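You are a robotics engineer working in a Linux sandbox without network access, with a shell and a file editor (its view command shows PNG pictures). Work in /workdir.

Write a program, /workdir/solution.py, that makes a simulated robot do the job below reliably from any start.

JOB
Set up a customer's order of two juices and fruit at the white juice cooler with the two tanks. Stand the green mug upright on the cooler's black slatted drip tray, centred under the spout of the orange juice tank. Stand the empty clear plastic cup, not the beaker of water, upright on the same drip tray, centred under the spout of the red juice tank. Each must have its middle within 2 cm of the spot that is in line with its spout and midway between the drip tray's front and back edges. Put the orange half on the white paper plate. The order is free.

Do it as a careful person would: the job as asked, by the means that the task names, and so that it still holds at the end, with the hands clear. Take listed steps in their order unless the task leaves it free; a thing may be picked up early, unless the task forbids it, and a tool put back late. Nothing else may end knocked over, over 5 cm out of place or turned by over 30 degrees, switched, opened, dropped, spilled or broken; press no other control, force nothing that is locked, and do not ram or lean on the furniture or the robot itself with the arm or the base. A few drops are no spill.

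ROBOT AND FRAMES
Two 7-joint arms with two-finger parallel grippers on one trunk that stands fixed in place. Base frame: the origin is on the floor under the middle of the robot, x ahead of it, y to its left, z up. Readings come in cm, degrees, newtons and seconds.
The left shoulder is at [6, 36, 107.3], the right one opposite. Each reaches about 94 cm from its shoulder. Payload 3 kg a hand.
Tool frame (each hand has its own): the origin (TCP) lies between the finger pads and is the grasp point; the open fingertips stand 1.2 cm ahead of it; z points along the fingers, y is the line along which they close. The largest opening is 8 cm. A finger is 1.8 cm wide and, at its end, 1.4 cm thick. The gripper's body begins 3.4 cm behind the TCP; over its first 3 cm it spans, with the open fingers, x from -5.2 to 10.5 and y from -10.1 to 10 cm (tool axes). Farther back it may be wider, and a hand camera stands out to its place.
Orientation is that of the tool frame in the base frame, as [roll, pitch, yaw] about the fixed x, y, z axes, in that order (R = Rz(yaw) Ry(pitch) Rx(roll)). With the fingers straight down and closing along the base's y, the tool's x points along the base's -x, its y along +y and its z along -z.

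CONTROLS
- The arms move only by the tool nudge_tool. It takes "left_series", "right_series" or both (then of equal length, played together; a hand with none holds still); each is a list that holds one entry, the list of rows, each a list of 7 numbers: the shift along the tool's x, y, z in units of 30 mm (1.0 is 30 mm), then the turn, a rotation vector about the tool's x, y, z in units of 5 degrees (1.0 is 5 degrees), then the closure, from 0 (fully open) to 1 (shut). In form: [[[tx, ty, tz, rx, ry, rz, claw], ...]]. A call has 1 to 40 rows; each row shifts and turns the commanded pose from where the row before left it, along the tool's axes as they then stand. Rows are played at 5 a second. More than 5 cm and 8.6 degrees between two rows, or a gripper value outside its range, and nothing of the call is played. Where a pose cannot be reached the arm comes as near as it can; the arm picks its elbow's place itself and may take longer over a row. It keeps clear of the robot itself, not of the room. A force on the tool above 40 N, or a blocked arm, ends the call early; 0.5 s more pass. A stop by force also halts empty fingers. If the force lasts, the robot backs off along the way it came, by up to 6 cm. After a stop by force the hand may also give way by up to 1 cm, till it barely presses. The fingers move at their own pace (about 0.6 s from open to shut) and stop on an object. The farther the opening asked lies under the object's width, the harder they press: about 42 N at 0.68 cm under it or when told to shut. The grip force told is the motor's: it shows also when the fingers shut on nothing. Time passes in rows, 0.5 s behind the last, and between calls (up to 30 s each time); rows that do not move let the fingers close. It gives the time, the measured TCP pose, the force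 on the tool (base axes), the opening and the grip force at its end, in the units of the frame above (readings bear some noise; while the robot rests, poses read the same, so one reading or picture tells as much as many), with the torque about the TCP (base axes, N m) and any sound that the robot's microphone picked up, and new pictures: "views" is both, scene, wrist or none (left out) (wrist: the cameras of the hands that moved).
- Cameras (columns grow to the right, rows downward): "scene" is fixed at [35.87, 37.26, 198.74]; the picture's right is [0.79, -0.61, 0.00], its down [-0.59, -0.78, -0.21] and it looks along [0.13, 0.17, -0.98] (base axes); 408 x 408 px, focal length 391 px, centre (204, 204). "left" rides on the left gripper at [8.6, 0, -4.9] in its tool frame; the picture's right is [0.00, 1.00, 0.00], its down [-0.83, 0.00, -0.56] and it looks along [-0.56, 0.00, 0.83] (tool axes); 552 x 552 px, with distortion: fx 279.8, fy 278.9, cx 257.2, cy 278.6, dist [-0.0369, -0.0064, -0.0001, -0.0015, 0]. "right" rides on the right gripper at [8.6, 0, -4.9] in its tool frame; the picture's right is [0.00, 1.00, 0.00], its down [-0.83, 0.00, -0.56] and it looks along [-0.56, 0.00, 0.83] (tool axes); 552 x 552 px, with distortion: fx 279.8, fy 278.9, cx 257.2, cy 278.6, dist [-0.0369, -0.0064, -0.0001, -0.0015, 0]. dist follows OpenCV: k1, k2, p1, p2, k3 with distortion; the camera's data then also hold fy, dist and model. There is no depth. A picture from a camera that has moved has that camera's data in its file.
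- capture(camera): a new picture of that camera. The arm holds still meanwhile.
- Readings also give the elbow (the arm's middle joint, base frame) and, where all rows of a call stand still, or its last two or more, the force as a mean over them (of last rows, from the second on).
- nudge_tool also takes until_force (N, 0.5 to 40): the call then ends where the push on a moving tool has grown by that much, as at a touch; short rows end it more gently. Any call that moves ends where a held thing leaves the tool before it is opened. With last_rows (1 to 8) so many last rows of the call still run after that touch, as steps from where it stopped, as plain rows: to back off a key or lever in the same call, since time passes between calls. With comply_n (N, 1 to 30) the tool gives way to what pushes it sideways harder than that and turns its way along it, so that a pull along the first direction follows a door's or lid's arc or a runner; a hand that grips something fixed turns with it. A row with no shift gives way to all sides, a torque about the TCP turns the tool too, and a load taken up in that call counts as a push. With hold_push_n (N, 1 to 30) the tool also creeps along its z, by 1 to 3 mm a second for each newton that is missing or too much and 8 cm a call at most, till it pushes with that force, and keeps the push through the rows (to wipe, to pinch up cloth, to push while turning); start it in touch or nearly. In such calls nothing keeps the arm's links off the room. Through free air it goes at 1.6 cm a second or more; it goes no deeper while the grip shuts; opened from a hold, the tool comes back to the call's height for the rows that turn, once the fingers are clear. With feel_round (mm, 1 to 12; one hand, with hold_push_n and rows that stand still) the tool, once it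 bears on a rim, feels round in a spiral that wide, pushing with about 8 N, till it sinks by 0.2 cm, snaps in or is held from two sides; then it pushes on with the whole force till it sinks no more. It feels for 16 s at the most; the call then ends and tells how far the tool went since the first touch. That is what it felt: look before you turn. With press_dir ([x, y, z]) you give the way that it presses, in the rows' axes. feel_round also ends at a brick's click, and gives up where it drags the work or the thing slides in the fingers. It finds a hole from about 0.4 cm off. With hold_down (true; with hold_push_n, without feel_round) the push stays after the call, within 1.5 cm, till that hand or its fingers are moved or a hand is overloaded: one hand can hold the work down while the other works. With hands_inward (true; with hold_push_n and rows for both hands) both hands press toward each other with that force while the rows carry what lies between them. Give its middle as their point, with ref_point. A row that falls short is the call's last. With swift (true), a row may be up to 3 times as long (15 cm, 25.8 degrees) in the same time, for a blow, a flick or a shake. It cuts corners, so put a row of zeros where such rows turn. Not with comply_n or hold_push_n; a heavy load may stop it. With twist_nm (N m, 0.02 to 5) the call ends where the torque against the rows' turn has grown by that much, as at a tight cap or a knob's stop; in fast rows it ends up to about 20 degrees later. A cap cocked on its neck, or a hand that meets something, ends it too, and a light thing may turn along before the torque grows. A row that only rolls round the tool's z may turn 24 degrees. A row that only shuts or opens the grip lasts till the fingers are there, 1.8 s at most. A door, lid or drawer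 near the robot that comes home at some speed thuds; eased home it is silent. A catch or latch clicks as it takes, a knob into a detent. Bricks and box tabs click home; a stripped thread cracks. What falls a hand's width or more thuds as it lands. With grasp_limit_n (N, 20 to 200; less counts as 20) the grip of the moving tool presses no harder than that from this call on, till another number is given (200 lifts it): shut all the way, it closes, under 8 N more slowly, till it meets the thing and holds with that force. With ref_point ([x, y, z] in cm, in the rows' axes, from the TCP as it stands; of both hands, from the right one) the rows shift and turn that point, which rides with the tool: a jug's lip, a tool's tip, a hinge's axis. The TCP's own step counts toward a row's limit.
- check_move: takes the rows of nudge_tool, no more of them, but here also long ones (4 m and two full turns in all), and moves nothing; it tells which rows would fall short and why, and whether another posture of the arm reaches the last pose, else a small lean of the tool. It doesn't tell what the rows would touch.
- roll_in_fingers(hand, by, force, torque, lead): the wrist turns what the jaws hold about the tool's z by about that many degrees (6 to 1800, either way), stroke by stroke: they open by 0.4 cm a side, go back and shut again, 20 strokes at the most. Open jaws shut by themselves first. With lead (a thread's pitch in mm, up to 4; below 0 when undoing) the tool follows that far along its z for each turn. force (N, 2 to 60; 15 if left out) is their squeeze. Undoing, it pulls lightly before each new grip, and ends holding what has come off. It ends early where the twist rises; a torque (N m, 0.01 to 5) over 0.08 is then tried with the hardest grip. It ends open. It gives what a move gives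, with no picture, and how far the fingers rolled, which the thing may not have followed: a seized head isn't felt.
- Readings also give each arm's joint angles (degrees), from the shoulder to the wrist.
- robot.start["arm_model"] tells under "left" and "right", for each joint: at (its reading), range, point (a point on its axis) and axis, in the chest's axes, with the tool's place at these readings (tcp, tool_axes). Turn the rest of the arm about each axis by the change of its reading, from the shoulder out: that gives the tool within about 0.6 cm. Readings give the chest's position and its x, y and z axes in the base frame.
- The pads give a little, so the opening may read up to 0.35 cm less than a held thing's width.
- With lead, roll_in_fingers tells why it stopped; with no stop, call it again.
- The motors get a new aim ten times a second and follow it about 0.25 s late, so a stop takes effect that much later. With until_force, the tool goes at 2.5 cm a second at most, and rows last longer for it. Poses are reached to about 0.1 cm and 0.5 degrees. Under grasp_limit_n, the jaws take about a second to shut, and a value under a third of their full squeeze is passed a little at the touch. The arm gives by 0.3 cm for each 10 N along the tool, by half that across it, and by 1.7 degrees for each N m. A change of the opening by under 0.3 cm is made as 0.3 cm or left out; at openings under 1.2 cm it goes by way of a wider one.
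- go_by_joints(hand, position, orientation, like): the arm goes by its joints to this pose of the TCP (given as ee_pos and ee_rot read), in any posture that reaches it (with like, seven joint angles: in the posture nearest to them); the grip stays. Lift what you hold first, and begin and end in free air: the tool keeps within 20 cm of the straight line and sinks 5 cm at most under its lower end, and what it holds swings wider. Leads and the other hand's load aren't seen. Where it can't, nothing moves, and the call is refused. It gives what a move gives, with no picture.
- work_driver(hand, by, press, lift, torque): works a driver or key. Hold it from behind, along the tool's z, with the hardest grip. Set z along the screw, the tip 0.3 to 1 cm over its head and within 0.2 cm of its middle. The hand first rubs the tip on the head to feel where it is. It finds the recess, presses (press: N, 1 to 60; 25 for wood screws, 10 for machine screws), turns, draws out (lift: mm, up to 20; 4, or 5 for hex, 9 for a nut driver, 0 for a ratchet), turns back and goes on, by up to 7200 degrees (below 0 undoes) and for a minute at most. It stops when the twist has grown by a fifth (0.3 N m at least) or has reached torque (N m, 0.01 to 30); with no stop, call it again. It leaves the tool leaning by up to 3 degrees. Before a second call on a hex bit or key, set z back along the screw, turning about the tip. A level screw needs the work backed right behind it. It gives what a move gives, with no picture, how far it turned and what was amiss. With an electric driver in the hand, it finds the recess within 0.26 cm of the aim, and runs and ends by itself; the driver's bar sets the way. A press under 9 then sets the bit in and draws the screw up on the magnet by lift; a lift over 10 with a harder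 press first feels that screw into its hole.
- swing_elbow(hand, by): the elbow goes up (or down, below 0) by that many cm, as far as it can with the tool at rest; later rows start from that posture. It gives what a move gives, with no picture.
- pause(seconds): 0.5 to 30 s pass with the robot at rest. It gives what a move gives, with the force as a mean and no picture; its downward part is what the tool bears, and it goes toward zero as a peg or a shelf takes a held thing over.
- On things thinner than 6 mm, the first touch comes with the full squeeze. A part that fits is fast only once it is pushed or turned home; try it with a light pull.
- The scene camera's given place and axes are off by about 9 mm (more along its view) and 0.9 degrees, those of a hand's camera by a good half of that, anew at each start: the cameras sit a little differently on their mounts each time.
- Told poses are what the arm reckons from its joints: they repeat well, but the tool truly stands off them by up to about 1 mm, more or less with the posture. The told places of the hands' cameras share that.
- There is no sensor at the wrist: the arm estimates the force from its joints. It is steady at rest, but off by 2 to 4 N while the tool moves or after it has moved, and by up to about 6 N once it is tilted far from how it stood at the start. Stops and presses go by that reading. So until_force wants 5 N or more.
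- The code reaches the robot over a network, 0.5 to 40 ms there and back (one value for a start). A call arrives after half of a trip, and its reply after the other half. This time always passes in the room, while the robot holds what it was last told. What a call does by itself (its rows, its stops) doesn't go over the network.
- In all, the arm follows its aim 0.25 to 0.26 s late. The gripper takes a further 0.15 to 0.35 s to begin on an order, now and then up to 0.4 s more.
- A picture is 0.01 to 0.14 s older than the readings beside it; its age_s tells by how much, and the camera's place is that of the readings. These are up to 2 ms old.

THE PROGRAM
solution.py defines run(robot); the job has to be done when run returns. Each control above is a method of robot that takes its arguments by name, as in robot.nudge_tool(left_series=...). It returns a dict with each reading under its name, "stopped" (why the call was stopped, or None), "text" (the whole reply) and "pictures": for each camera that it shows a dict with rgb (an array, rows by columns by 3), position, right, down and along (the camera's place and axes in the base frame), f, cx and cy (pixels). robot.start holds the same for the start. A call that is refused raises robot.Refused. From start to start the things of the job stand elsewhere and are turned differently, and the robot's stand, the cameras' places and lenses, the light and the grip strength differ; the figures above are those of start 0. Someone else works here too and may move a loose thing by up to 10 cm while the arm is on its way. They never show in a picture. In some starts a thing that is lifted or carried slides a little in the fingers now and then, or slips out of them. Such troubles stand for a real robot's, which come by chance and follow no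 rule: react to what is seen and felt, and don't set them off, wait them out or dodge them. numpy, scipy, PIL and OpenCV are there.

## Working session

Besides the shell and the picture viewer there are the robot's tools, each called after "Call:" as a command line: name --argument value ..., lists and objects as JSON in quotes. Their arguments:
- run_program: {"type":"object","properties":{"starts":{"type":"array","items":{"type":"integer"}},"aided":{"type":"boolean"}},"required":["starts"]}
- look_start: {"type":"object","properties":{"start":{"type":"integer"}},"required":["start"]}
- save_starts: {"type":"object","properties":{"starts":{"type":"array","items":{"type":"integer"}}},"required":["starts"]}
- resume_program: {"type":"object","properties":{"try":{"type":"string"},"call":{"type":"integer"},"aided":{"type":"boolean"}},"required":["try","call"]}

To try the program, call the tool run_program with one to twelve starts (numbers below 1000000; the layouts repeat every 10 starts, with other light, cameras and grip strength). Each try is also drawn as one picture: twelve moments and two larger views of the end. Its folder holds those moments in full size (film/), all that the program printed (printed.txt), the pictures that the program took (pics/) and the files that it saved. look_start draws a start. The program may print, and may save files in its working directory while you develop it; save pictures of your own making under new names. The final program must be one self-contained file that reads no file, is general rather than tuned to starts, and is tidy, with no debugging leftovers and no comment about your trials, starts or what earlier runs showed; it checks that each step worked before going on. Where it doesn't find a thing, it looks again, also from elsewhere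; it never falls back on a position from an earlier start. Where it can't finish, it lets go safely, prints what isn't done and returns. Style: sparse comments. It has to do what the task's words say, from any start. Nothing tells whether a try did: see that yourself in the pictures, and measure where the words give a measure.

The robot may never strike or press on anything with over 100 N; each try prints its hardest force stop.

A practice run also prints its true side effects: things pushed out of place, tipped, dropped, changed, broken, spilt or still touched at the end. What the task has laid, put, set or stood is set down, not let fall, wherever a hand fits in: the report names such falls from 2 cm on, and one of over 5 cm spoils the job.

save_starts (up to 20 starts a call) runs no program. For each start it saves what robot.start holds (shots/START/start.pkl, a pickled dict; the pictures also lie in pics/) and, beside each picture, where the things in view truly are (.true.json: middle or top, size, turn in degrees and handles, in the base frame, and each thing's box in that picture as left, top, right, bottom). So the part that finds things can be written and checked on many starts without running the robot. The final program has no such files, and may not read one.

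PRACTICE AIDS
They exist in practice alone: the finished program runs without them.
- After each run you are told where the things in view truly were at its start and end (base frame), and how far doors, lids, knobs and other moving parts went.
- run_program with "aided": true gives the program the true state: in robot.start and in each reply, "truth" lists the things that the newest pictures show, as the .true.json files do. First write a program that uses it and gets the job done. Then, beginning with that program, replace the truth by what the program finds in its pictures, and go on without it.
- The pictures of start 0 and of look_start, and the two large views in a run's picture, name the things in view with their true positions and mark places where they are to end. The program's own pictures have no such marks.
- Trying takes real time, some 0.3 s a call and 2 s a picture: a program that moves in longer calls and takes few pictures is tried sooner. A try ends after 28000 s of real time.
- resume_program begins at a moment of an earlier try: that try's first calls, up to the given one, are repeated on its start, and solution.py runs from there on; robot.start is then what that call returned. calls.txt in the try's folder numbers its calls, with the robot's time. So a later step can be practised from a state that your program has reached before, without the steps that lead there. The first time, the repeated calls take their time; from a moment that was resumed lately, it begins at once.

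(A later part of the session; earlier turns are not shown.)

View /workdir/runs/021_start207/film.png

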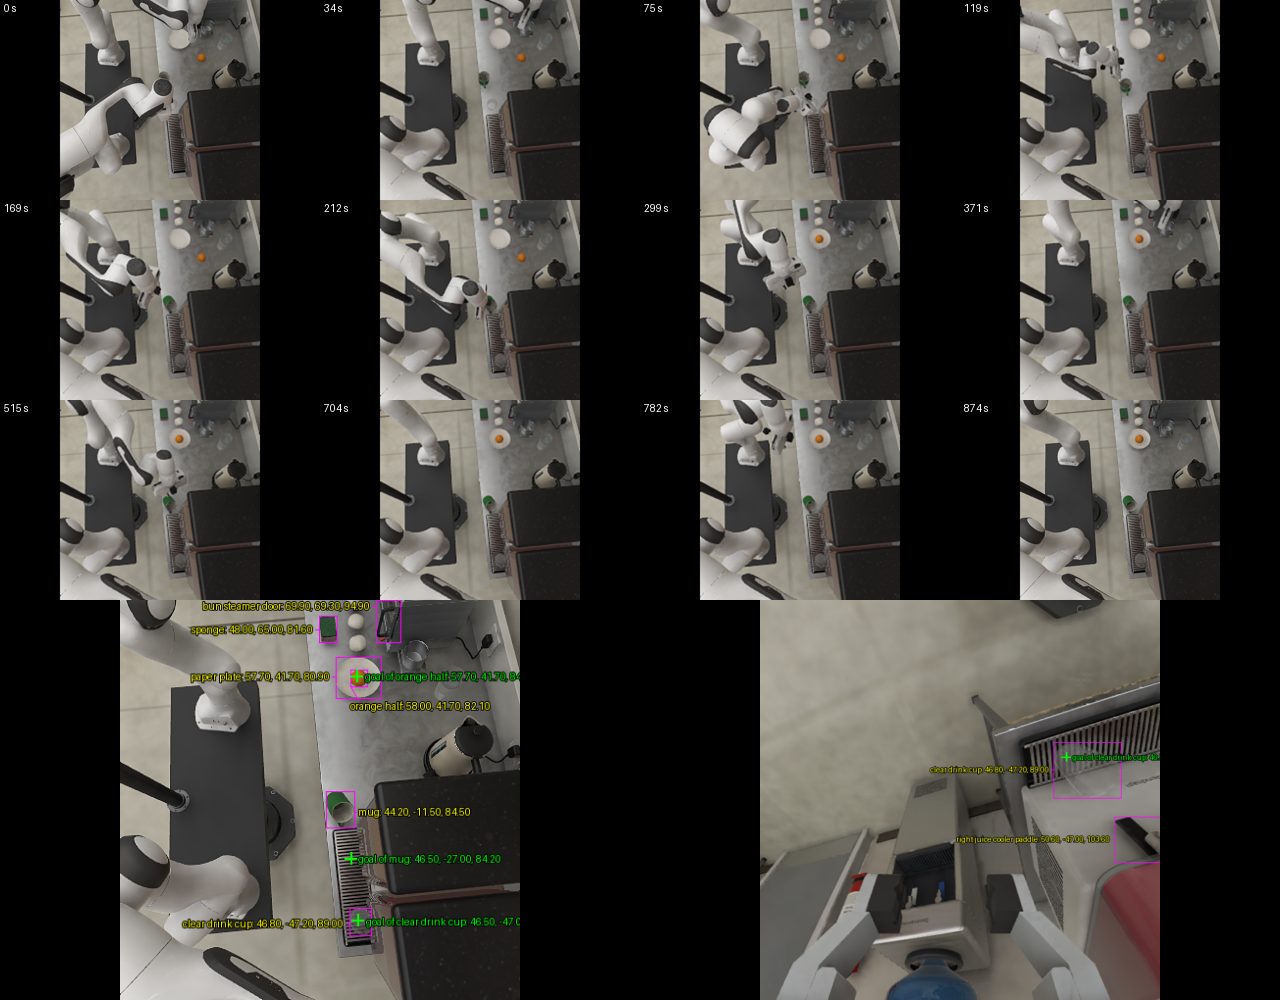

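```bash
cd /workdir; wc -l src/*.py; cat src/d_job.py
```

```text
  184 src/a_head.py
  392 src/b_eyes.py
  390 src/c_room.py
  496 src/d_job.py
   58 src/z_aid.py
   98 src/z_dev.py
   23 src/z_ik.py
   19 src/z_res.py
 1660 total


# ---------------------------------------------------------------- choosing grips

Style = namedtuple("Style", "tilt cost side camera_on_top short", defaults=(0, False, 0.0))
WALL_STYLES = [Style(tilt, cost, side) for tilt, cost in ((30, 0), (22, 0.4), (38, 0.8), (46, 2.5)) for side in (1, -1)]
DOME_STYLES = [Style(0, 0.0), Style(18, 0.3)]
DOME_STYLES += [Style(tilt, cost, camera_on_top=True) for tilt, cost in ((25, 0.6), (38, 0.9), (46, 1.3))]
DOME_STYLES += [Style(46, cost, camera_on_top=True, short=short) for short, cost in ((0.7, 3.5), (1.3, 6), (1.9, 9))]
PINCH_DEPTH = 1.6
PINCH_RADIUS = {"cup": 3.3, "mug": 3.5}
APPROACH_OPENING = {"cup": 3.6, "mug": 3.6, "orange": MAX_OPENING}
HELD_WIDTH = {"cup": (0.12, 1.6), "mug": (0.12, 1.6), "orange": (4.5, 7.5)}
GRIP_FORCE = {"cup": 20, "mug": 200, "orange": 20}
JUST_ABOVE = 4.5 * UP
LIFTS = (2.4, 3.4, 6.0)


def ground_at(points, margin=0.0):
    return np.where((np.abs(points[..., :2]) < TRAY_HALF + margin).all(axis=-1), TRAY_Z, COUNTER_Z)


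def grip_pose(thing, heading, style):
    """Vessels are pinched by their wall, the orange is taken across its base, at full stretch short of its middle."""
    if thing.name == "orange":
        tilt = np.radians(style.tilt)
        return Pose(thing.foot + (0.2 + 1.2 * np.cos(tilt) + 0.9 * np.sin(tilt)) * UP - style.short * toward(heading),
                    attitude(heading, style.tilt, camera_on_top=style.camera_on_top))
    wall = style.side * PINCH_RADIUS[thing.name] * toward(heading + 90.0)
    return Pose(thing.foot + wall + (thing.kind.height - PINCH_DEPTH) * UP,
                attitude(heading, style.tilt, -style.side * CUP_TAPER * (thing.name == "cup")))


def detours(start, end):
    """Lines from start to end with heights to carry at; short, low ones that stay over the counter come first."""
    def cost(choice):
        line, lift = choice
        overhang = np.maximum(COUNTER_EDGE + 3 - line[:, 0], 0).sum()
        return np.linalg.norm(np.diff(line, axis=0), axis=1).sum() + 10 * overhang + 6 * lift

    middle, sideways = (start + end) / 2, toward(np.arange(0.0, 360, 90))[:, :2]
    lanes = end[0] - np.array([0, 3, 6, 10.5, 14.5])
    lines = []
    for lead in [[start], *([start, start + 4 * way] for way in sideways)]:
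        bends = [[], *([middle + far * way] for far in (5, 10) for way in sideways)]
        bends += [[(lane, y), (lane, end[1])] for lane in lanes for y in (lead[-1][1], middle[1])]
        lines += [np.array([*lead, *bend, end]) for bend in bends]
    return sorted(itertools.product(lines, LIFTS), key=cost)


class Plan(namedtuple("Plan", "arm thing spot style heading last_heading")):
    @property
    def landed(self):
        """The thing at its spot. The mug's axis and the middle of its outline straddle the spot."""
        if self.thing.handle is None:
            return Thing(self.thing.name, self.spot)
        mug = Thing("mug", self.spot, self.thing.handle + self.last_heading - self.heading)
        return mug._replace(foot=self.spot - (mug.middle - mug.foot) / 2)

    @property
    def lowered(self):
        """The held thing as it would stand straight under the hand."""
        foot = self.arm.pose.out(self.pick.into(self.thing.foot))
        foot[2] = ground_at(foot)
        return self.thing._replace(foot=foot)

    @property
    def grip(self):
        return self.thing.name, self.arm, self.style.side, self.style.camera_on_top, self.heading

    @property
    def ending(self):
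        return self.thing.name, self.arm, self.style.side, self.style.camera_on_top, self.last_heading

    @property
    def pick(self):
        return grip_pose(self.thing, self.heading, self.style)

    @property
    def place(self):
        return grip_pose(self.landed, self.last_heading, self.style)

    @property
    def hover(self):
        pick = self.pick
        if self.thing.name == "orange":
            return pick.moved(3 * UP - 10 * pick.R[:, 2])
        if self.thing.foot[2] > TRAY_Z - 1:
            return pick.moved(7.5 * UP - 6 * toward(self.heading))
        return pick.moved(11 * UP - 2 * toward(self.heading))

    @property
    def descent(self):
        return [self.pick.moved(JUST_ABOVE), self.pick]

    @property
    def leaving(self):
        return [self.place, self.place.moved(JUST_ABOVE), self.place.moved(JUST_ABOVE + (-8, 0, 2))]

    @property
    def opening(self):
        return APPROACH_OPENING[self.thing.name]

    def carry_along(self, line, lift):
        """The hand's poses for a load that follows the line `lift` over what lies under it; None if it isn't clear."""
        room, name, foot = self.arm.job.room, self.thing.name, self.thing.foot
        marks = np.r_[0, np.cumsum(np.linalg.norm(np.diff(line, axis=0), axis=1))] + 1e-6 * np.arange(len(line))
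        gone = np.linspace(0, marks[-1], 2 + int(marks[-1] / 1.5))
        turn = (self.last_heading - self.heading) / marks[-1]
        xs, ys = (np.interp(gone, marks, column) for column in line.T)
        frames = [Pose(np.array([x, y, 0]), about_z(turn * far)) for x, y, far in zip(xs, ys, gone)]
        load = placed(frames, self.thing.points() - foot)
        ground = (ground_at(load, 2.0) - load[..., 2]).max(axis=1)
        ground[[0, -1]] = np.maximum(ground[[0, -1]], (foot[2], self.spot[2]))
        heights = (ground - 2 * np.abs(gone - gone[:, None])).max(axis=1) + lift

        def enough(gaps):
            return (gaps > np.minimum(1.0, np.minimum(gaps[0] + gone / 4, gaps[-1] + gone[::-1] / 4) - 0.15)).all()

        sag = 0.0 if name == "orange" else 1.2
        if not enough(room.distance(load + (heights - sag)[:, None, None] * UP, [name]).min(axis=1)):
            return None
        way = [frame.at(z=z).then(self.pick.moved(-foot)) for frame, z in zip(frames, heights)]
        gaps = room.hand_gaps(way, HELD_WIDTH[name][1] - 0.8, [name])
        return way if gaps.min() > 0.3 and enough(gaps) and min(map(self.arm.ease, way)) > 0 else None

    def carry(self):
        choices = detours(self.thing.foot[:2], self.landed.foot[:2])
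        return next(filter(None, itertools.starmap(self.carry_along, choices)), None)

    def aloft(self, pose):
        """Whether the load is well above anything that it could stand on, with the hand at this pose."""
        foot = pose.out(self.pick.into(self.thing.foot))
        return foot[2] > ground_at(foot, -2.5) + 3.7


def scored_plans(arm, thing, spot):
    """Grips that can take the thing and set it down at the spot, as (cost, plan)."""
    room, skip = arm.job.room, [thing.name]
    headings = np.arange(-90.0, 91, 7.5 if thing.name == "orange" or room.slack else 15)
    for style in DOME_STYLES if thing.name == "orange" else WALL_STYLES:
        at_spot = {}
        for heading in headings:
            plan = Plan(arm, thing, spot, style, heading, heading)
            if thing.handle is not None and angle_between(thing.handle, heading + 90 * style.side) < 60:
                continue
            ease = min(arm.ease(plan.pick), arm.ease(plan.hover))
            gap = ease > 0 and room.hand_gaps([plan.hover, *plan.descent], plan.opening, skip).min()
            if gap < 0.3:
                continue
            for last_heading in headings[np.abs(headings - heading) <= 60]:
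                plan = plan._replace(last_heading=last_heading)
                if last_heading not in at_spot:
                    gaps = room.hand_gaps([plan.place, plan.place.moved(JUST_ABOVE)], plan.opening, skip + ["plate"])
                    at_spot[last_heading] = arm.ease(plan.place), gaps.min()
                last_ease, last_gap = at_spot[last_heading]
                if last_ease > 0 and last_gap > 0.5:
                    last_gap = min(last_gap, room.distance(plan.landed.points() + 3 * UP, skip + ["plate"]).min())
                if last_ease > 0 and last_gap > 0.5:
                    roomy = 2 * np.log(min(gap, 4.0) * min(last_gap, 2.0))
                    easy = np.log((min(ease, 8) + 0.3) * (min(last_ease, 8) + 0.3))
                    yield style.cost + 0.006 * (abs(last_heading - heading) + abs(last_heading)) - roomy - easy, plan


def viewpoint(target, heading, tilt, distance):
    """A pose from which the hand's camera has the target clear of the fingers."""
    axes, slant = attitude(heading, tilt), np.radians(tilt + 23)
    camera = target + distance * (np.cos(slant) * UP - np.sin(slant) * toward(heading))
    return Pose(camera - axes @ CAMERA_AT, axes)


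# ---------------------------------------------------------------- the job

ORDER = {"cup": "red", "mug": "orange", "orange": None}
SURVEYS = ([(6, 34, -15), (28, 50, 20), (14, 68, 0), (28, 62, -30)],
           [(4, 34, -50), (4, 44, 30), (0, 0, 0), (38, 58, 0), (8, 88, 15)])
TOLERANCE = {"cup": 1.2, "mug": 1.55, "orange": 4.0}


class Job:
    def __init__(self, robot):
        self.robot = robot
        self.state = robot.start
        self.site = Pose(np.zeros(3), np.eye(3))
        self.room = Room()
        self.things = self.room.things
        self.grips, self.setbacks = [], []
        self.arms = [Arm(self, hand) for hand in HANDS]

    def look(self, target, heading, tilts, distance):
        """Takes a hand's camera to about this view of the target; None if neither gets there."""
        options = []
        for arm, turn, tilt, scale in itertools.product(self.arms, (0, -15, 15, -30, 30, -45, 45), tilts, (1, 0.85)):
            pose = viewpoint(np.array(target, float), heading + turn, tilt, distance * scale)
            ease = arm.ease(pose)
            if ease > 1 and self.room.hand_gaps([pose], arm.reading("width"))[0] > 3:
                cost = abs(turn) / 15 + tilts.index(tilt) + 5 * (1 - scale) + 1.5 * arm.parked - 0.3 * min(ease, 10)
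                options.append((cost, arm, pose))
        for _, arm, pose in sorted(options, key=lambda option: option[0])[:24]:
            arm.other.park()
            way = arm.route(pose)
            if way:
                arm.go(way, within=3.0)
                return arm.view()
        return None

    def shift_frame(self, frame, views):
        self.site = self.site.then(frame)
        for view in views:
            view.camera = frame.relative(view.camera)

    def find_cooler(self):
        """Takes up the cooler's frame, and gives the hand cameras' views that it took on the way."""
        pictures = self.robot.start["pictures"]
        for turn in (35.0, -70.0, None):
            views = [arm.view(pictures.get(arm.hand)) for arm in self.arms]
            scene = pictures.get("scene") or self.robot.capture(camera="scene")["pictures"]["scene"]
            rough = find_tray([View(scene, self.site), *views])
            if rough or turn is None:
                break
            pictures = {}
            for arm in self.arms:
                arm.move([Pose(arm.pose.p + (-7, 0, 3), about_z(turn) @ arm.pose.R)], step=4.0)
        if rough:
            self.shift_frame(rough, views)
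            for heading, distance in ((0, 38), (15, 46), (-15, 46)):
                front = self.look((2, 0, 96), heading, (30, 20, 40), distance)
                found = front and fit_cooler(front)
                if found:
                    frame, self.room.spouts = found
                    self.shift_frame(frame, [*views, front])
                    return [*views, front]
        raise Trouble("the juice cooler was not found")

    def survey(self, earlier=()):
        """Looks over the counter for the things that are not known, and for what else stands there."""
        views = []
        for stations in SURVEYS:
            views += filter(None, [self.look((x, y, COUNTER_Z), turn, (0, 15, 30), 45) for x, y, turn in stations])
            grids = [COUNTER_GRID] if earlier and stations is SURVEYS[0] else [COUNTER_GRID, TRAY_GRID]
            for name in ("plate", "orange", "mug", "cup"):
                found = name not in self.things and search([*earlier, *views], name, self.room.others(name), grids)
                if found:
                    self.things[name] = found
            if all(name in self.things for name in ("plate", *ORDER)):
                break
        if earlier:
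            self.room.note_glasses(views)
        for view in views:
            self.room.carve(view)

    def update(self, name, view, reach=12.0):
        """Notes where the view shows the thing, and tells by how much that differs; None if it doesn't show."""
        known = self.things[name]
        seen = view and pinpoint(view, known, reach, self.room.others(name))
        if not seen:
            return None
        self.things[name] = seen
        return np.linalg.norm(seen.foot - known.foot)

    def look_for(self, name):
        """Finds a thing anew: near where it should be, or else anywhere."""
        for heading, distance in ((0, 28), (25, 40), (-25, 40)) if name in self.things else ():
            foot = self.things[name].foot
            view = self.look(foot + 3 * UP, heading, (30, 20, 40) if foot[2] > TRAY_Z - 1 else (10, 25, 0), distance)
            if self.update(name, view) is not None and not self.things[name].guessed:
                return
        self.things.pop(name, None)
        self.survey()

    def spot_for(self, name):
        if name == "orange":
            return self.things["plate"].foot + PLATE_FLOOR * UP
        return np.array([0.0, self.room.spouts[ORDER[name]], TRAY_Z])

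    def knows(self, name):
        return name in self.things and (name != "orange" or "plate" in self.things)

    def miss(self, name):
        """How far the thing stands from its spot."""
        if not self.knows(name):
            return np.inf
        thing, spot = self.things[name], self.spot_for(name)
        return max(np.linalg.norm(point - spot) for point in (thing.foot, thing.middle))

    def served(self, name):
        return self.miss(name) < TOLERANCE[name]

    def choose(self, name, afresh=True):
        """The best plan that an arm can follow from where it is, and the way to its hover pose."""
        order = itertools.count()
        queue = [(cost + self.grips.count(plan.grip) + 3 * self.setbacks.count(plan.ending), next(order), plan, [], [])
                 for arm in self.arms for cost, plan in scored_plans(arm, self.things[name], self.spot_for(name))]
        heapq.heapify(queue)
        tried = []
        while queue:
            cost, _, plan, way, rest = heapq.heappop(queue)
            arm = plan.arm
            if way:
                arm.other.park()
                if arm.can_follow(way + rest):
                    return plan, way
            elif tried.count(plan.grip) < 3 and len(tried) < 60:
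                tried.append(plan.grip)
                carry = plan.carry()
                for way in arm.clear_ways(plan.hover, plan.opening) if carry else ():
                    rest = [*plan.descent, *carry[:-1:1 + len(carry) // 16], carry[-1], *plan.leaving]
                    gap = min(arm.room_along(way + rest), AMPLE_ROOM)
                    if gap > 1.5 * FOREARM_ROOM:
                        heapq.heappush(queue, (cost + 3 * np.log(AMPLE_ROOM / gap), next(order), plan, way, rest))
                    if gap == AMPLE_ROOM:
                        break
        if all(arm.parked for arm in self.arms) or not afresh:
            raise Blocked(f"there is no clear way to move the {name}")
        for arm in self.arms:
            arm.park()
        return self.choose(name, afresh=False)

    def approach(self, name):
        """Brings a hand just above the thing, and gives a plan that fits where it is now; None if it needn't move."""
        doubted = False
        for _ in range(6):
            plan, way = self.choose(name)
            arm = plan.arm
            arm.set_opening(plan.opening)
            arm.go(way)
            moved = self.update(name, arm.view())
            if moved is None:
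                raise Trouble(f"the {name} is not where it was")
            if self.things[name].guessed:
                raise Trouble("the mug's handle does not show")
            if self.served(name):
                return None
            plan = plan._replace(thing=self.things[name])
            if moved > 1.0 or not plan.carry():
                doubted = False
                continue
            self.grips.append(plan.grip)
            arm.go(plan.descent[:1], step=1.0, until_force=9)
            seen = pinpoint(arm.view(), plan.thing, 2.0, ())
            if doubted or seen and np.linalg.norm(seen.foot - plan.thing.foot) < 1.3:
                return plan
            doubted = True
            arm.go([plan.hover])
        raise Trouble(f"the {name} does not stay put")

    def holds(self, plan):
        low, high = HELD_WIDTH[plan.thing.name]
        return low < plan.arm.reading("width") < high

    def pick_up(self, plan):
        arm, name = plan.arm, plan.thing.name
        stopped = arm.move([plan.pick], step=0.5, until_force=8)
        if not arm.arrived(plan.pick, 0.5 if stopped else 0.9):
            self.let_go(plan)
            raise Trouble(f"the fingers did not get down to the {name}")
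        arm.set_opening(0.0, grasp_limit_n=GRIP_FORCE[name])
        if not self.holds(plan):
            self.let_go(plan)
            raise Trouble(f"the grip missed the {name}")

    def let_go(self, plan):
        plan.arm.set_opening(plan.opening)
        plan.arm.move([plan.arm.pose.moved(JUST_ABOVE)], step=1.0)

    def carry(self, plan, way):
        """Follows the way with the load, and feels its way wherever that is close over the counter or the tray."""
        arm, name, gripped = plan.arm, plan.thing.name, plan.arm.reading("width")
        stopped = arm.move(way[:1], 1.0)
        for aloft, poses in itertools.groupby(way[1:], plan.aloft):
            if not stopped and self.holds(plan) and arm.reading("width") < 0.75 * gripped and not plan.aloft(arm.pose):
                self.set_down(plan)
                raise Trouble(f"the {name} is sliding out of the fingers")
            stopped = stopped or arm.travel(list(poses), 2.0, **({} if aloft else {"until_force": 10}))
        if not self.holds(plan) or "left the tool" in (stopped or ""):
            self.things[name] = plan.lowered
            arm.move([arm.pose.moved(2 * UP)], step=1.0)
            self.let_go(plan)
            raise Trouble(f"the {name} slipped out of the fingers")
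        if stopped or not arm.arrived(way[-1], 1.0):
            self.take_back(plan, way)
            raise Trouble(f"the {name} could not be carried through ({stopped or 'out of reach'})")

    def take_back(self, plan, way):
        """Takes the load back along the way it came and sets it down."""
        self.setbacks.append(plan.ending)
        passed = np.argmin([np.linalg.norm(pose.p - plan.arm.pose.p) for pose in way])
        plan.arm.travel(way[max(passed - 1, 0)::-1], 1.5)
        self.set_down(plan)

    def set_down(self, plan):
        thing = self.things[plan.thing.name] = plan.lowered
        self.lower(plan.arm, plan.arm.pose.at(z=plan.pick.p[2] - plan.thing.foot[2] + thing.foot[2]))
        self.let_go(plan)

    def follow_plate(self, plan, way):
        """With the orange over its spot: goes after the plate if that has been moved meanwhile."""
        for _ in range(3):
            view = plan.arm.view()
            view.free *= view.beside(plan.arm.pose.out(plan.pick.into(plan.thing.points())), 4)
            if (self.update("plate", view) or 0.0) < 2.0:
                break
            onward = plan._replace(thing=plan.landed, spot=self.spot_for("orange"), heading=plan.last_heading)
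            further = onward.carry()
            if not further or plan.arm.room_along([*further, onward.place]) < 1.5 * FOREARM_ROOM:
                break
            plan, way = onward, further
            self.carry(plan, way)
        return plan, way

    @staticmethod
    def lower(arm, pose):
        """Lowers the load until it bears on something, and tells how far above the pose that is."""
        for _ in range(4):
            before = arm.pose.p[2]
            stopped = arm.travel([pose.moved(-0.7 * UP)], 0.25, until_force=5)
            if not stopped or "blocked" in stopped or not pose.p[2] + 0.4 < arm.pose.p[2] < before - 0.3:
                break
        return arm.pose.p[2] - pose.p[2]

    def transfer(self, name):
        plan = self.approach(name)
        if not plan:
            return
        way = plan.carry()
        self.pick_up(plan)
        self.carry(plan, way)
        if name == "orange":
            plan, way = self.follow_plate(plan, way)
        if self.lower(plan.arm, plan.place) > 2.0:
            self.take_back(plan, way)
            raise Trouble(f"the {name} could not be lowered to its spot")
        self.let_go(plan)
        self.things[name] = plan.landed
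        if self.update(name, plan.arm.view(), 5.0) is None:
            raise Trouble(f"the {name} does not show where it was put")

    def serve(self, name):
        if any(thing.guessed for thing in self.things.values()):
            self.look_for("mug")
        for _ in range(4):
            if not self.knows(name) or self.served(name):
                return
            try:
                self.transfer(name)
            except Blocked as trouble:
                print(f"Putting off the {name}: {trouble}.")
                self.look_for(name)
                self.room.slack = min(self.room.slack + 0.5, 1.5)
                return
            except Trouble as trouble:
                print(f"Looking again: {trouble}.")
                self.look_for(name)

    def confirm(self, names, tilts):
        """Checks in one view that these things still are where they were seen last."""
        feet = [self.things[name].foot for name in names if name in self.things]
        view = feet and self.look(np.mean(feet, axis=0) + 3 * UP, 0, tilts, 32)
        for name in names:
            seen = view and name in self.things and pinpoint(view, self.things[name], 3.0, ())
            if not seen or seen.guessed or np.linalg.norm(seen.foot - self.things[name].foot) > 1.0:
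                self.look_for(name)

    def work(self):
        self.survey(self.find_cooler())
        for _ in range(5):
            try:
                for name in ORDER:
                    self.serve(name)
                self.confirm(("plate", "orange"), (10, 25, 0))
                self.confirm(("mug", "cup"), (30, 20, 40))
            except Trouble as trouble:
                print(f"Starting over: {trouble}.")
                continue
            if all(map(self.served, ORDER)):
                break

    def finish(self):
        for arm in self.arms if self.room.spouts else ():
            try:
                arm.park()
            except Trouble as trouble:
                print(f"Could not draw back: {trouble}.")
        for name, juice in ORDER.items():
            place = f"under the {juice} juice's spout" if juice else "on the plate"
            done = self.miss(name) < max(TOLERANCE[name], 2.0)
            print(f"Done: the {name} is {place}." if done else f"Not done: the {name} is not {place}.")


def run(robot):
    job = Job(robot)
    try:
        job.work()
    except Trouble as trouble:
        print(f"Giving up: {trouble}.")
    job.finish()
```

```bash
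cd /workdir; grep -n blocked runs/021_start151/log.txt | cut -c1-300; echo; sed -n 1,200p runs/021_start207/log.txt | cut -c1-220 | head -150
```

```text
94:[178/542]       UNWIND right [-147.9, 61.8, 127.6, 125.1, -45.1, 99.8, 11.2] -> [-107.3, 10.7, 92.1, 111.3, -29.9, 117.9, -72.4] stopped (right hand): the arm was blocked; the commanded pose is now the measured one
97:[186/557]       UNWIND right [-148.8, 61.5, 127.6, 125.9, -44.9, 98.6, 10.6] -> [-119.3, 18.1, 105.7, 114.2, -48.0, 101.8, 16.8] stopped (right hand): the arm was blocked; the commanded pose is now the measured one

[0/9]       left 8 rows -> [ -2.6  85.4 114.5] w 7.99 F [2.4, -0.5, 0.7]  
[4/13]       left 6 rows -> [-13.9 103.  118.1] w 7.99 F [2.3, -0.2, -1.1]  
[5/17]       UNWIND left [-17.2, -30.4, -27.0, 128.9, -13.7, 79.3, -18.2] -> [-47.3, -26.9, -3.0, 129.8, -1.4, 77.1, -29.6] 
[7/23]       right 8 rows -> [-18.5  -0.  118.9] w 7.99 F [0.8, 2.5, -0.4]  
[9/25]   look((2, 0, 96), 0, (30, 20, 40), 38) -> view3
[9/25] find_cooler() -> (view3, view3, view3) site [ 46.6 -37.2   0. ] 0.0 {'red': -10.0, 'orange': 10.0}
[9/30]       right 6 rows -> [ -9.3  22.7 117.4] w 7.99 F [-0.3, 2.4, 1.3]  
[12/34]       right 4 rows -> [ -2.7  36.2 116.6] w 7.99 F [0.5, 2.1, 0.6]  
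[14/36]   look((6, 34, 80.00), -15, (0, 15, 30), 45) -> view4
[14/40]       right 5 rows -> [  8.7  42.6 113.5] w 7.99 F [-0.2, 2.3, -1.3]  
[16/43]       right 1 rows -> [ 11.   43.8 113. ] w 7.99 F [0.8, 0.6, -1.3]  
[17/45]   look((28, 50, 80.00), 20, (0, 15, 30), 45) -> view5
[17/54]       right 9 rows -> [-14.   36.3 117.9] w 7.99 F [0.1, 3.2, 1.6]  
[20/59]       right 9 rows -> [-14.6   2.8 118.1] w 7.99 F [1.5, 3.5, -0.5]  
[23/64]       right 9 rows -> [-14.7 -30.8 118. ] w 7.99 F [0.1, 3.3, 1.2]  
[25/65]       right 1 rows -> [-14.6 -30.7 118. ] w 7.99 F [-0.2, 3.4, 0.9]  
[26/70]       UNWIND right [5.2, -39.7, -42.6, 128.3, -25.8, 83.7, -7.2] -> [-47.2, -26.9, -3.1, 129.7, -1.4, 77.0, -29.7] 
[28/74]       left 7 rows -> [ -3.2  83.4 117.1] w 7.99 F [2.4, -0.4, 0.3]  
[30/77]       left 5 rows -> [  5.   68.  116.6] w 7.99 F [0.9, 2.0, 1.6]  
[32/79]   look((14, 68, 80.00), 0, (0, 15, 30), 45) -> view6
[32/83]       left 4 rows -> [ 20.2  66.6 116.7] w 7.99 F [0.8, 0.1, -1.9]  
[34/84]   look((28, 62, 80.00), -30, (0, 15, 30), 45) -> view7
[34/108] survey((view7, view7, view7)) -> None plate [11.3 79.  80. ] None; orange [26.5 61.  80. ] None; mug [-4.7 45.4 80. ] -90.0; cup [-1.1 25.4 80. ] None glasses [43. 69.] [31. 82.] [ 1. 97.] [37. 41.]
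[34/159]       left 10 rows -> [ -4.7  94.  117.5] w 7.99 F [2.3, -0.9, 0.3]  
[58/161]       left 4 rows -> [-14.7 105.2 118.1] w 7.99 F [2.7, -0.9, -1.2]  
[59/163]     choose(cup) -> (<right cup [-1.1 25.4 80. ] h None (38, 1, False) 30.0->30.0>, (P[ -9.6  -1.8 108.5], P[-4.5 27.3 99. ]))
[59/165]       right 3 rows -> [-14.7 -30.8 118. ] w 3.64 F [0.1, 0.9, 0.7]  
[61/173]       right 13 rows -> [ -6.4  16.4 102.7] w 3.64 F [-1.2, 0.9, 1.0]  
[64/175]       right 3 rows -> [-4.5 27.3 99.1] w 3.64 F [0.7, 0.1, -0.7]  
[65/177]     update(cup, view8) -> 0.10 now [-1.01 25.36 80.  ] h None miss 35.63
[65/185]       right 7 rows -> [-2.6 28.2 92.4] w 3.64 F [1.0, 0.2, -1.5]  
[69/186]   approach(cup) -> <right cup [-1.  25.4 80. ] h None (38, 1, False) 30.0->30.0>
[69/191]       right 9 rows -> [-2.7 28.2 88. ] w 3.64 F [1.6, 1.5, -0.4]  
[71/197]       right 3 rows -> [-2.7 28.2 88. ] w 0.5 F [1.7, 1.5, -0.5]  
[74/197]   pick_up(<right cup [-1.  25.4 80. ] h None (38, 1, False) 30.0->30.0>) -> None
[74/201]       right 4 rows -> [-2.7 28.2 91.7] w 0.5 F [1.8, 2.9, -0.8]  
[75/209]       right 7 rows -> [-2.4 19.4 94.6] w 0.5 F [1.1, 2.3, -0.8]  
[77/232]       right 11 rows -> [-1.9  3.2 94.5] w 0.5 F [0.7, 2.8, -0.8]  
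[84/247]       right 7 rows -> [-1.6 -7.2 94.6] w 0.5 F [0.2, 2.1, -0.8]  
[89/247]   carry(<right cup [-1.  25.4 80. ] h None (38, 1, False) 30.0->30.0>, [25]) -> None
[89/256]       right 13 rows -> [-1.7 -7.1 92.2] w 0.5 F [0.6, 1.4, -0.5] stopped in row 12 (right hand): touch 
[92/256]   lower -> 0.04
[92/260]       right 3 rows -> [-1.7 -7.1 92.2] w 3.6 F [0.7, 1.4, -0.2]  
[93/263]       right 5 rows -> [-1.7 -7.2 96.7] w 3.6 F [-0.6, 1.3, -1.8]  
[95/263]   let_go(<right cup [-1.  25.4 80. ] h None (38, 1, False) 30.0->30.0>) -> None
[95/264]   update(cup, view10, 5.00) -> 0.70 now [-0.7  -9.95 84.2 ] h None miss 0.70
[95/264] transfer(cup) -> None
[95/273]       right 6 rows -> [-12.2  -7.2 114.9] w 3.6 F [1.1, 1.5, -1.2]  
[98/277]       right 6 rows -> [-14.3 -19.  118.1] w 3.6 F [0.4, 2.6, 0.8]  
[100/281]       right 6 rows -> [-14.5 -30.8 118. ] w 3.6 F [-1.5, 3.1, -0.3]  
[102/282]     choose(mug) -> (<left mug [-4.7 45.4 80. ] h -90.0 (30, 1, False) 15.0->30.0>, (P[-11.1  76.7 108.5], P[-7.5 48.3 98.9]))
[102/286]       left 3 rows -> [-14.7 105.1 118.1] w 3.56 F [3.6, 0.1, 0.1]  
[104/295]       left 16 rows -> [-7.5 48.3 98.9] w 3.56 F [0.5, 2.3, 0.3]  
[108/296]     update(mug, view11) -> 0.18 now [-4.52 45.37 80.  ] h -90.0 miss 35.91
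[108/305]       left 7 rows -> [-5.3 48.7 92.5] w 3.56 F [2.8, -1.5, 1.8]  
[112/309]       left 2 rows -> [-7.5 48.3 98.9] w 3.56 F [3.9, -0.7, 0.4]  
[113/314]       check left_ 20 rows: left hand would fall short: row 20 (row 20: the arm would meet the other arm; short by 3.1 cm and 0.0 degrees; another posture of the arm reaches the 
[113/314]     choose(mug) -> (<left mug [-4.5 45.4 80. ] h -90.0 (30, 1, False) 0.0->15.0>, (P[-7.  48.6 98.9], P[-6.5 48.9 98.9]))
[113/317]       left 3 rows -> [-7.5 48.2 98.8] w 3.56 F [3.8, -0.7, 0.6]  
[115/320]       left 2 rows -> [-6.5 48.9 99. ] w 3.56 F [2.3, 0.6, -0.5]  
[116/321]     update(mug, view13) -> 5.34 now [-3.71 40.1  80.  ] h -90.0 miss 30.62
[116/326]       check left_ 18 rows: left hand would fall short: row 18 (row 18: the arm would meet the other arm; short by 1.8 cm and 0.0 degrees; another posture of the arm reaches the 
[116/327]     choose(mug) -> (<left mug [-3.7 40.1 80. ] h -90.0 (30, 1, False) 0.0->15.0>, (P[-6.1 46.2 98.9], P[-5.7 43.6 98.9]))
[116/330]       left 3 rows -> [-6.5 48.9 98.9] w 3.56 F [-0.3, -0.9, 1.2]  
[119/333]       left 2 rows -> [-5.7 43.5 98.8] w 3.56 F [3.6, 1.3, 2.0]  
[120/334]     update(mug, view14) -> 0.21 now [-3.53 40.   80.  ] h -90.0 miss 30.49
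[120/343]       left 7 rows -> [-3.5 43.6 92.5] w 3.56 F [0.3, -0.6, 1.7]  
[123/344]   approach(mug) -> <left mug [-3.5 40.  80. ] h -90.0 (30, 1, False) 0.0->15.0>
[123/351]       left 10 rows -> [-3.5 43.5 87.9] w 3.56 F [1.2, -0.2, 2.3]  
[126/356]       left 3 rows -> [-3.6 43.5 88. ] w 0.65 F [1.0, -0.8, 3.7]  
[128/356]   pick_up(<left mug [-3.5 40.  80. ] h -90.0 (30, 1, False) 0.0->15.0>) -> None
[128/360]       left 3 rows -> [-3.6 43.5 90.3] w 0.65 F [1.5, 1.0, -2.7]  
[129/375]       left 7 rows -> [-2.6 33.3 90.3] w 0.65 F [2.8, 0.3, -1.1]  
[134/381]       left 11 rows -> [-2.2 27.3 94.6] w 0.0 F [2.1, 0.5, -0.6] stopped in row 7 (left hand): the held thing left the tool; the commanded pose is now the measured one 
[135/384]       left 2 rows -> [-2.2 27.3 96.5] w 0.0 F [4.6, 1.1, -0.6]  
[136/388]       left 3 rows -> [-2.2 27.3 96.5] w 3.6 F [4.4, 1.2, -0.5]  
[138/392]       left 5 rows -> [ -2.3  27.3 101.1] w 3.6 F [2.9, -0.7, 1.1]  
[139/392]     let_go(<left mug [-3.5 40.  80. ] h -90.0 (30, 1, False) 0.0->15.0>) -> None
[139/392]   carry(<left mug [-3.5 40.  80. ] h -90.0 (30, 1, False) 0.0->15.0>, [21]) TROUBLE the mug slipped out of the fingers
[139/392] transfer(mug) TROUBLE the mug slipped out of the fingers
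[139/397]       left 4 rows -> [ -7.7  23.9 103.1] w 3.6 F [2.2, 0.9, 0.3]  
[141/399]   look([-1.8 23.8 83. ], 0, (10, 25, 0), 28) -> view16
[141/399]   update(mug, view16) -> None now [-1.78 23.83 80.  ] h -90.0 miss 14.56
[141/405]       left 4 rows -> [-13.1  18.6 113.2] w 3.6 F [2.0, 2.0, -0.7]  
[142/406]   look([-1.8 23.8 83. ], 25, (10, 25, 0), 40) -> view17
[142/406]   update(mug, view17) -> None now [-1.78 23.83 80.  ] h -90.0 miss 14.56
[142/414]       left 8 rows -> [-13.1  29.  113.1] w 3.6 F [2.3, -0.7, 1.9]  
[145/415]   look([-1.8 23.8 83. ], -25, (10, 25, 0), 40) -> view18
[145/415]   update(mug, view18) -> None now [-1.78 23.83 80.  ] h -90.0 miss 14.56
[145/420]       left 4 rows -> [ -2.6  36.4 116.7] w 3.6 F [1.3, 0.1, 2.0]  
[147/421]     look((6, 34, 80.00), -15, (0, 15, 30), 45) -> view19
[147/429]       left 8 rows -> [ 19.5  46.9 116.5] w 3.6 F [2.6, -1.4, -0.9]  
[150/430]     look((28, 50, 80.00), 20, (0, 15, 30), 45) -> view20
[150/437]       left 8 rows -> [  5.   68.1 116.5] w 3.6 F [1.9, -1.2, 0.7]  
[152/438]     look((14, 68, 80.00), 0, (0, 15, 30), 45) -> view21
[152/443]       left 4 rows -> [ 20.3  66.4 116.6] w 3.6 F [1.2, -0.7, 0.0]  
[154/444]     look((28, 62, 80.00), -30, (0, 15, 30), 45) -> view22
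[154/446]   survey() -> None plate [11.3 79.  80. ] None; orange [26.5 61.  80. ] None; cup [ -0.7 -10.   84.2] None; mug [-1.5 23.  80. ] 85.0 glasses [43. 69.] [31. 82.] [ 1. 97.] [37. 41.]
[154/446] look_for(mug) -> None
[154/454]     choose(mug) -> (<left mug [-1.5 23.  80. ] h 85.0 (30, -1, False) -75.0->-30.0>, (P[  7.4  45.2 107.7], P[-5.4 24.  98.9]))
[154/457]       left 3 rows -> [ 20.3  66.5 116.5] w 3.6 F [2.8, -0.1, -1.3]  
[157/464]       left 10 rows -> [  1.8  36.2 103.9] w 3.6 F [2.8, -0.1, 0.2]  
[159/468]       left 4 rows -> [-5.3 23.9 98.9] w 3.6 F [3.3, 1.3, -0.8]  
[161/470]     update(mug, view23) -> None now [-1.5 23.  80. ] h 85.0 miss 15.53
[161/470]   approach(mug) TROUBLE the mug is not where it was
[161/470] transfer(mug) TROUBLE the mug is not where it was
[161/478]       left 10 rows -> [ -7.1  23.2 102.6] w 3.6 F [3.1, 2.8, -1.4]  
[164/480]       left 2 rows -> [ -7.5  23.  103.1] w 3.6 F [1.4, -1.7, 1.8]  
[165/482]   look([-1.5 23.  83. ], 0, (10, 25, 0), 28) -> view24
[165/482]   update(mug, view24) -> None now [-1.5 23.  80. ] h 85.0 miss 15.53
[165/487]       left 4 rows -> [-12.7  17.8 113.3] w 3.6 F [2.2, -0.9, 0.0]  
[166/488]   look([-1.5 23.  83. ], 25, (10, 25, 0), 40) -> view25
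[166/488]   update(mug, view25) -> None now [-1.5 23.  80. ] h 85.0 miss 15.53
[166/495]       left 8 rows -> [-12.8  28.2 113.2] w 3.6 F [2.2, -2.2, -0.3]  
[169/497]   look([-1.5 23.  83. ], -25, (10, 25, 0), 40) -> view26
[169/497]   update(mug, view26) -> None now [-1.5 23.  80. ] h 85.0 miss 15.53
[169/502]       left 4 rows -> [ -2.6  36.4 116.6] w 3.6 F [2.5, -0.7, -0.4]  
[171/503]     look((6, 34, 80.00), -15, (0, 15, 30), 45) -> view27
[171/510]       left 8 rows -> [ 19.5  46.9 116.4] w 3.6 F [1.4, -0.3, 1.5]  
[173/511]     look((28, 50, 80.00), 20, (0, 15, 30), 45) -> view28
[173/518]       left 8 rows -> [  5.1  68.1 116.5] w 3.6 F [3.1, -0.7, -0.3]  
[176/519]     look((14, 68, 80.00), 0, (0, 15, 30), 45) -> view29
[176/524]       left 4 rows -> [ 20.2  66.4 116.6] w 3.6 F [0.1, 0.8, -1.8]  
[177/525]     look((28, 62, 80.00), -30, (0, 15, 30), 45) -> view30
[177/526]   survey() -> None plate [11.3 79.  80. ] None; orange [26.5 61.  80. ] None; cup [ -0.7 -10.   84.2] None; mug [-1.5 23.  80. ] 85.0 glasses [43. 69.] [31. 82.] [ 1. 97.] [37. 41.]
[177/526] look_for(mug) -> None
[177/534]     choose(mug) -> (<left mug [-1.5 23.  80. ] h 85.0 (30, -1, False) -75.0->-30.0>, (P[  7.4  45.2 107.8], P[-5.4 24.  98.9]))
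[177/537]       left 3 rows -> [ 20.2  66.5 116.5] w 3.6 F [1.4, -2.7, -0.3]  
[181/544]       left 10 rows -> [  1.8  36.1 103.9] w 3.6 F [1.9, 0.3, 1.0]  
[183/548]       left 4 rows -> [-5.2 24.1 99. ] w 3.6 F [2.4, 0.5, 0.2]  
[185/549]     update(mug, view31) -> None now [-1.5 23.  80. ] h 85.0 miss 15.53
[185/549]   approach(mug) TROUBLE the mug is not where it was
[185/549] transfer(mug) TROUBLE the mug is not where it was
[185/557]       left 10 rows -> [ -7.1  23.2 102.4] w 3.6 F [0.4, -0.6, -2.1]  
[188/560]       left 2 rows -> [ -7.4  23.  103.2] w 3.6 F [1.6, -0.4, 0.6]  
[189/561]   look([-1.5 23.  83. ], 0, (10, 25, 0), 28) -> view32
[189/561]   update(mug, view32) -> None now [-1.5 23.  80. ] h 85.0 miss 15.53
[189/566]       left 4 rows -> [-12.8  17.7 113.2] w 3.6 F [3.2, 0.8, -0.3]  
[190/568]   look([-1.5 23.  83. ], 25, (10, 25, 0), 40) -> view33
[190/568]   update(mug, view33) -> None now [-1.5 23.  80. ] h 85.0 miss 15.53
[190/575]       left 8 rows -> [-12.9  28.2 113.1] w 3.6 F [0.3, 0.7, 0.5]  
[193/576]   look([-1.5 23.  83. ], -25, (10, 25, 0), 40) -> view34
[193/576]   update(mug, view34) -> None now [-1.5 23.  80. ] h 85.0 miss 15.53
[193/581]       left 4 rows -> [ -2.7  36.4 116.6] w 3.6 F [2.3, 0.4, -1.3]  
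[194/582]     look((6, 34, 80.00), -15, (0, 15, 30), 45) -> view35
[194/588]       left 8 rows -> [ 19.5  46.9 116.5] w 3.6 F [1.1, -0.7, 1.3]  
[197/589]     look((28, 50, 80.00), 20, (0, 15, 30), 45) -> view36
[197/596]       left 8 rows -> [  5.   68.  116.6] w 3.6 F [1.5, 1.3, -0.6]  
[199/597]     look((14, 68, 80.00), 0, (0, 15, 30), 45) -> view37
[199/602]       left 4 rows -> [ 20.3  66.5 116.6] w 3.6 F [-0.1, -0.6, 0.9]  
```

```bash
cd /workdir; sed -n 78,125p runs/021_start151/log.txt | cut -c1-260; echo; cat runs/021_start151/printed.txt | head -30
```

```text
[148/444]       right 3 rows -> [-3.1 54.9 88. ] w 0.63 F [0.9, 0.3, 0.0]  
[149/444]   pick_up(<right mug [-2.2 51.4 80. ] h -95.0 (30, 1, False) 15.0->30.0>) -> None
[149/449]       right 3 rows -> [-3.1 54.8 90.2] w 0.61 F [0.1, 0.5, -5.4]  
[150/479]       right 15 rows -> [-2.6 33.  90.4] w 0.61 F [-0.7, 1.1, -4.4]  
[160/489]       right 11 rows -> [-2.1 19.9 94.5] w 0.61 F [-0.8, 1.4, -5.1]  
[162/500]       right 4 rows -> [-1.9 13.9 94.5] w 0.61 F [0.3, 3.0, -5.3]  
[165/500]   carry(<right mug [-2.2 51.4 80. ] h -95.0 (30, 1, False) 15.0->30.0>, [29]) -> None
[165/509]       right 13 rows -> [-1.9 14.  92.3] w 0.61 F [-0.8, 0.3, -6.0] stopped in row 12 (right hand): touch 
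[168/509]   lower -> 0.18
[168/513]       right 3 rows -> [-1.9 13.9 92.3] w 3.61 F [-0.9, 0.4, -3.3]  
[170/516]       right 5 rows -> [-2.  13.9 96.7] w 3.61 F [-0.1, 0.9, -2.2]  
[172/516]   let_go(<right mug [-2.2 51.4 80. ] h -95.0 (30, 1, False) 15.0->30.0>) -> None
[172/518]   update(mug, view17, 5.00) -> 0.24 now [4.000e-02 1.107e+01 8.420e+01] h -85.0 miss 1.07
[172/518] transfer(mug) -> None
[172/533]       right 16 rows -> [-29.4 -35.8 118.2] w 3.61 F [-0.3, -0.1, -0.9]  
[178/533]       POSTURE off 16 gap 31.1 q [-148.   62.  128.  125.  -45.  100.   11.] pred [-164.   47.  132.  127.  -33.   88.   -0.] True
[178/542]       UNWIND right [-147.9, 61.8, 127.6, 125.1, -45.1, 99.8, 11.2] -> [-107.3, 10.7, 92.1, 111.3, -29.9, 117.9, -72.4] stopped (right hand): the arm was blocked; the commanded pose is now the measured one
[182/550]       right 14 rows -> [-29.4 -35.8 117.9] w 3.61 F [1.3, 1.2, -0.8]  
[186/550]       POSTURE off 14 gap 31.2 q [-149.   62.  128.  126.  -45.   99.   11.] pred [-163.   48.  131.  127.  -34.   89.    0.] True
[186/557]       UNWIND right [-148.8, 61.5, 127.6, 125.9, -44.9, 98.6, 10.6] -> [-119.3, 18.1, 105.7, 114.2, -48.0, 101.8, 16.8] stopped (right hand): the arm was blocked; the commanded pose is now the measured one
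[190/562]       right 6 rows -> [-29.5 -35.8 118. ] w 3.61 F [-0.3, 1.7, 0.6]  
[192/572]       UNWIND right [-147.3, 63.1, 127.6, 125.4, -46.0, 100.3, 11.6] -> [-48.0, -26.6, -2.4, 129.6, -1.1, 77.1, -29.8] 
[196/572]     choose(orange) -> (<left orange [30.1 67.  80. ] h None (25, 0, True) 15.0->0.0>, (P[ -1.7  83.  105.8], P[26.  65.9 93.7]))
[196/575]       left 3 rows -> [-29.4 100.1 117.9] w 8.0 F [0.7, -0.1, 0.0]  
[198/582]       left 13 rows -> [ -1.7  83.  105.8] w 8.0 F [0.5, -0.6, -0.6]  
[201/589]       left 13 rows -> [25.9 65.7 93.7] w 8.0 F [0.6, -2.3, 0.6]  
[204/591]     update(orange, view18) -> 0.47 now [30.42 66.65 80.  ] h None miss 22.53
[204/600]       left 9 rows -> [30.4 66.7 86.2] w 8.0 F [0.2, -2.5, 0.0]  
[209/601]   approach(orange) -> <left orange [30.4 66.7 80. ] h None (25, 0, True) 15.0->0.0>
[209/609]       left 10 rows -> [30.5 66.7 81.7] w 8.0 F [0.4, -2.8, 1.5]  
[212/614]       left 3 rows -> [30.5 66.7 81.7] w 6.17 F [0.5, -2.5, 0.6]  
[214/614]   pick_up(<left orange [30.4 66.7 80. ] h None (25, 0, True) 15.0->0.0>) -> None
[214/618]       left 4 rows -> [30.5 66.7 85. ] w 6.17 F [0.3, -1.6, -2.2]  
[215/646]       left 15 rows -> [18.9 48.9 85.1] w 6.17 F [1.2, -1.3, -1.9]  
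[224/648]       left 1 rows -> [18.  47.8 85.5] w 6.17 F [1.0, -1.5, -1.3]  
[225/648]   carry(<left orange [30.4 66.7 80. ] h None (25, 0, True) 15.0->0.0>, [17]) -> None
[225/649]     update(plate, view20) -> 0.45 now [18.53 47.93 80.  ] h None miss 0.00
[225/649]   follow_plate(<left orange [30.4 66.7 80. ] h None (25, 0, True) 15.0->0.0>, [17]) -> (<left orange [30.4 66.7 80. ] h None (25, 0, True) 15.0->0.0>, [17])
[225/661]       left 17 rows -> [18.1 47.7 82.1] w 6.17 F [0.2, -2.1, 0.0] stopped in row 17 (left hand): touch 
[229/661]   lower -> -0.03
[229/666]       left 3 rows -> [18.1 47.7 82.1] w 7.96 F [0.4, -1.8, -0.2]  
[231/669]       left 5 rows -> [18.1 47.8 86.6] w 7.96 F [0.1, -2.6, -2.2]  
[232/669]   let_go(<left orange [30.4 66.7 80. ] h None (25, 0, True) 15.0->0.0>) -> None
[232/670]   update(orange, view21, 5.00) -> 0.59 now [17.75 47.67 80.  ] h None miss 0.94
[232/670] transfer(orange) -> None
[232/678]       left 12 rows -> [14.1 47.7 96.5] w 7.96 F [0.2, -2.1, -0.8]  
[236/685]       left 12 rows -> [ 10.   47.9 106.6] w 7.96 F [0.1, -0.9, -0.4]  
[238/686]   look([18.1 47.8 83. ], 0, (10, 25, 0), 32) -> view22

Looking again: the mug's handle does not show.
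Done: the cup is under the red juice's spout.
Done: the mug is under the orange juice's spout.
Done: the orange is on the plate.
```

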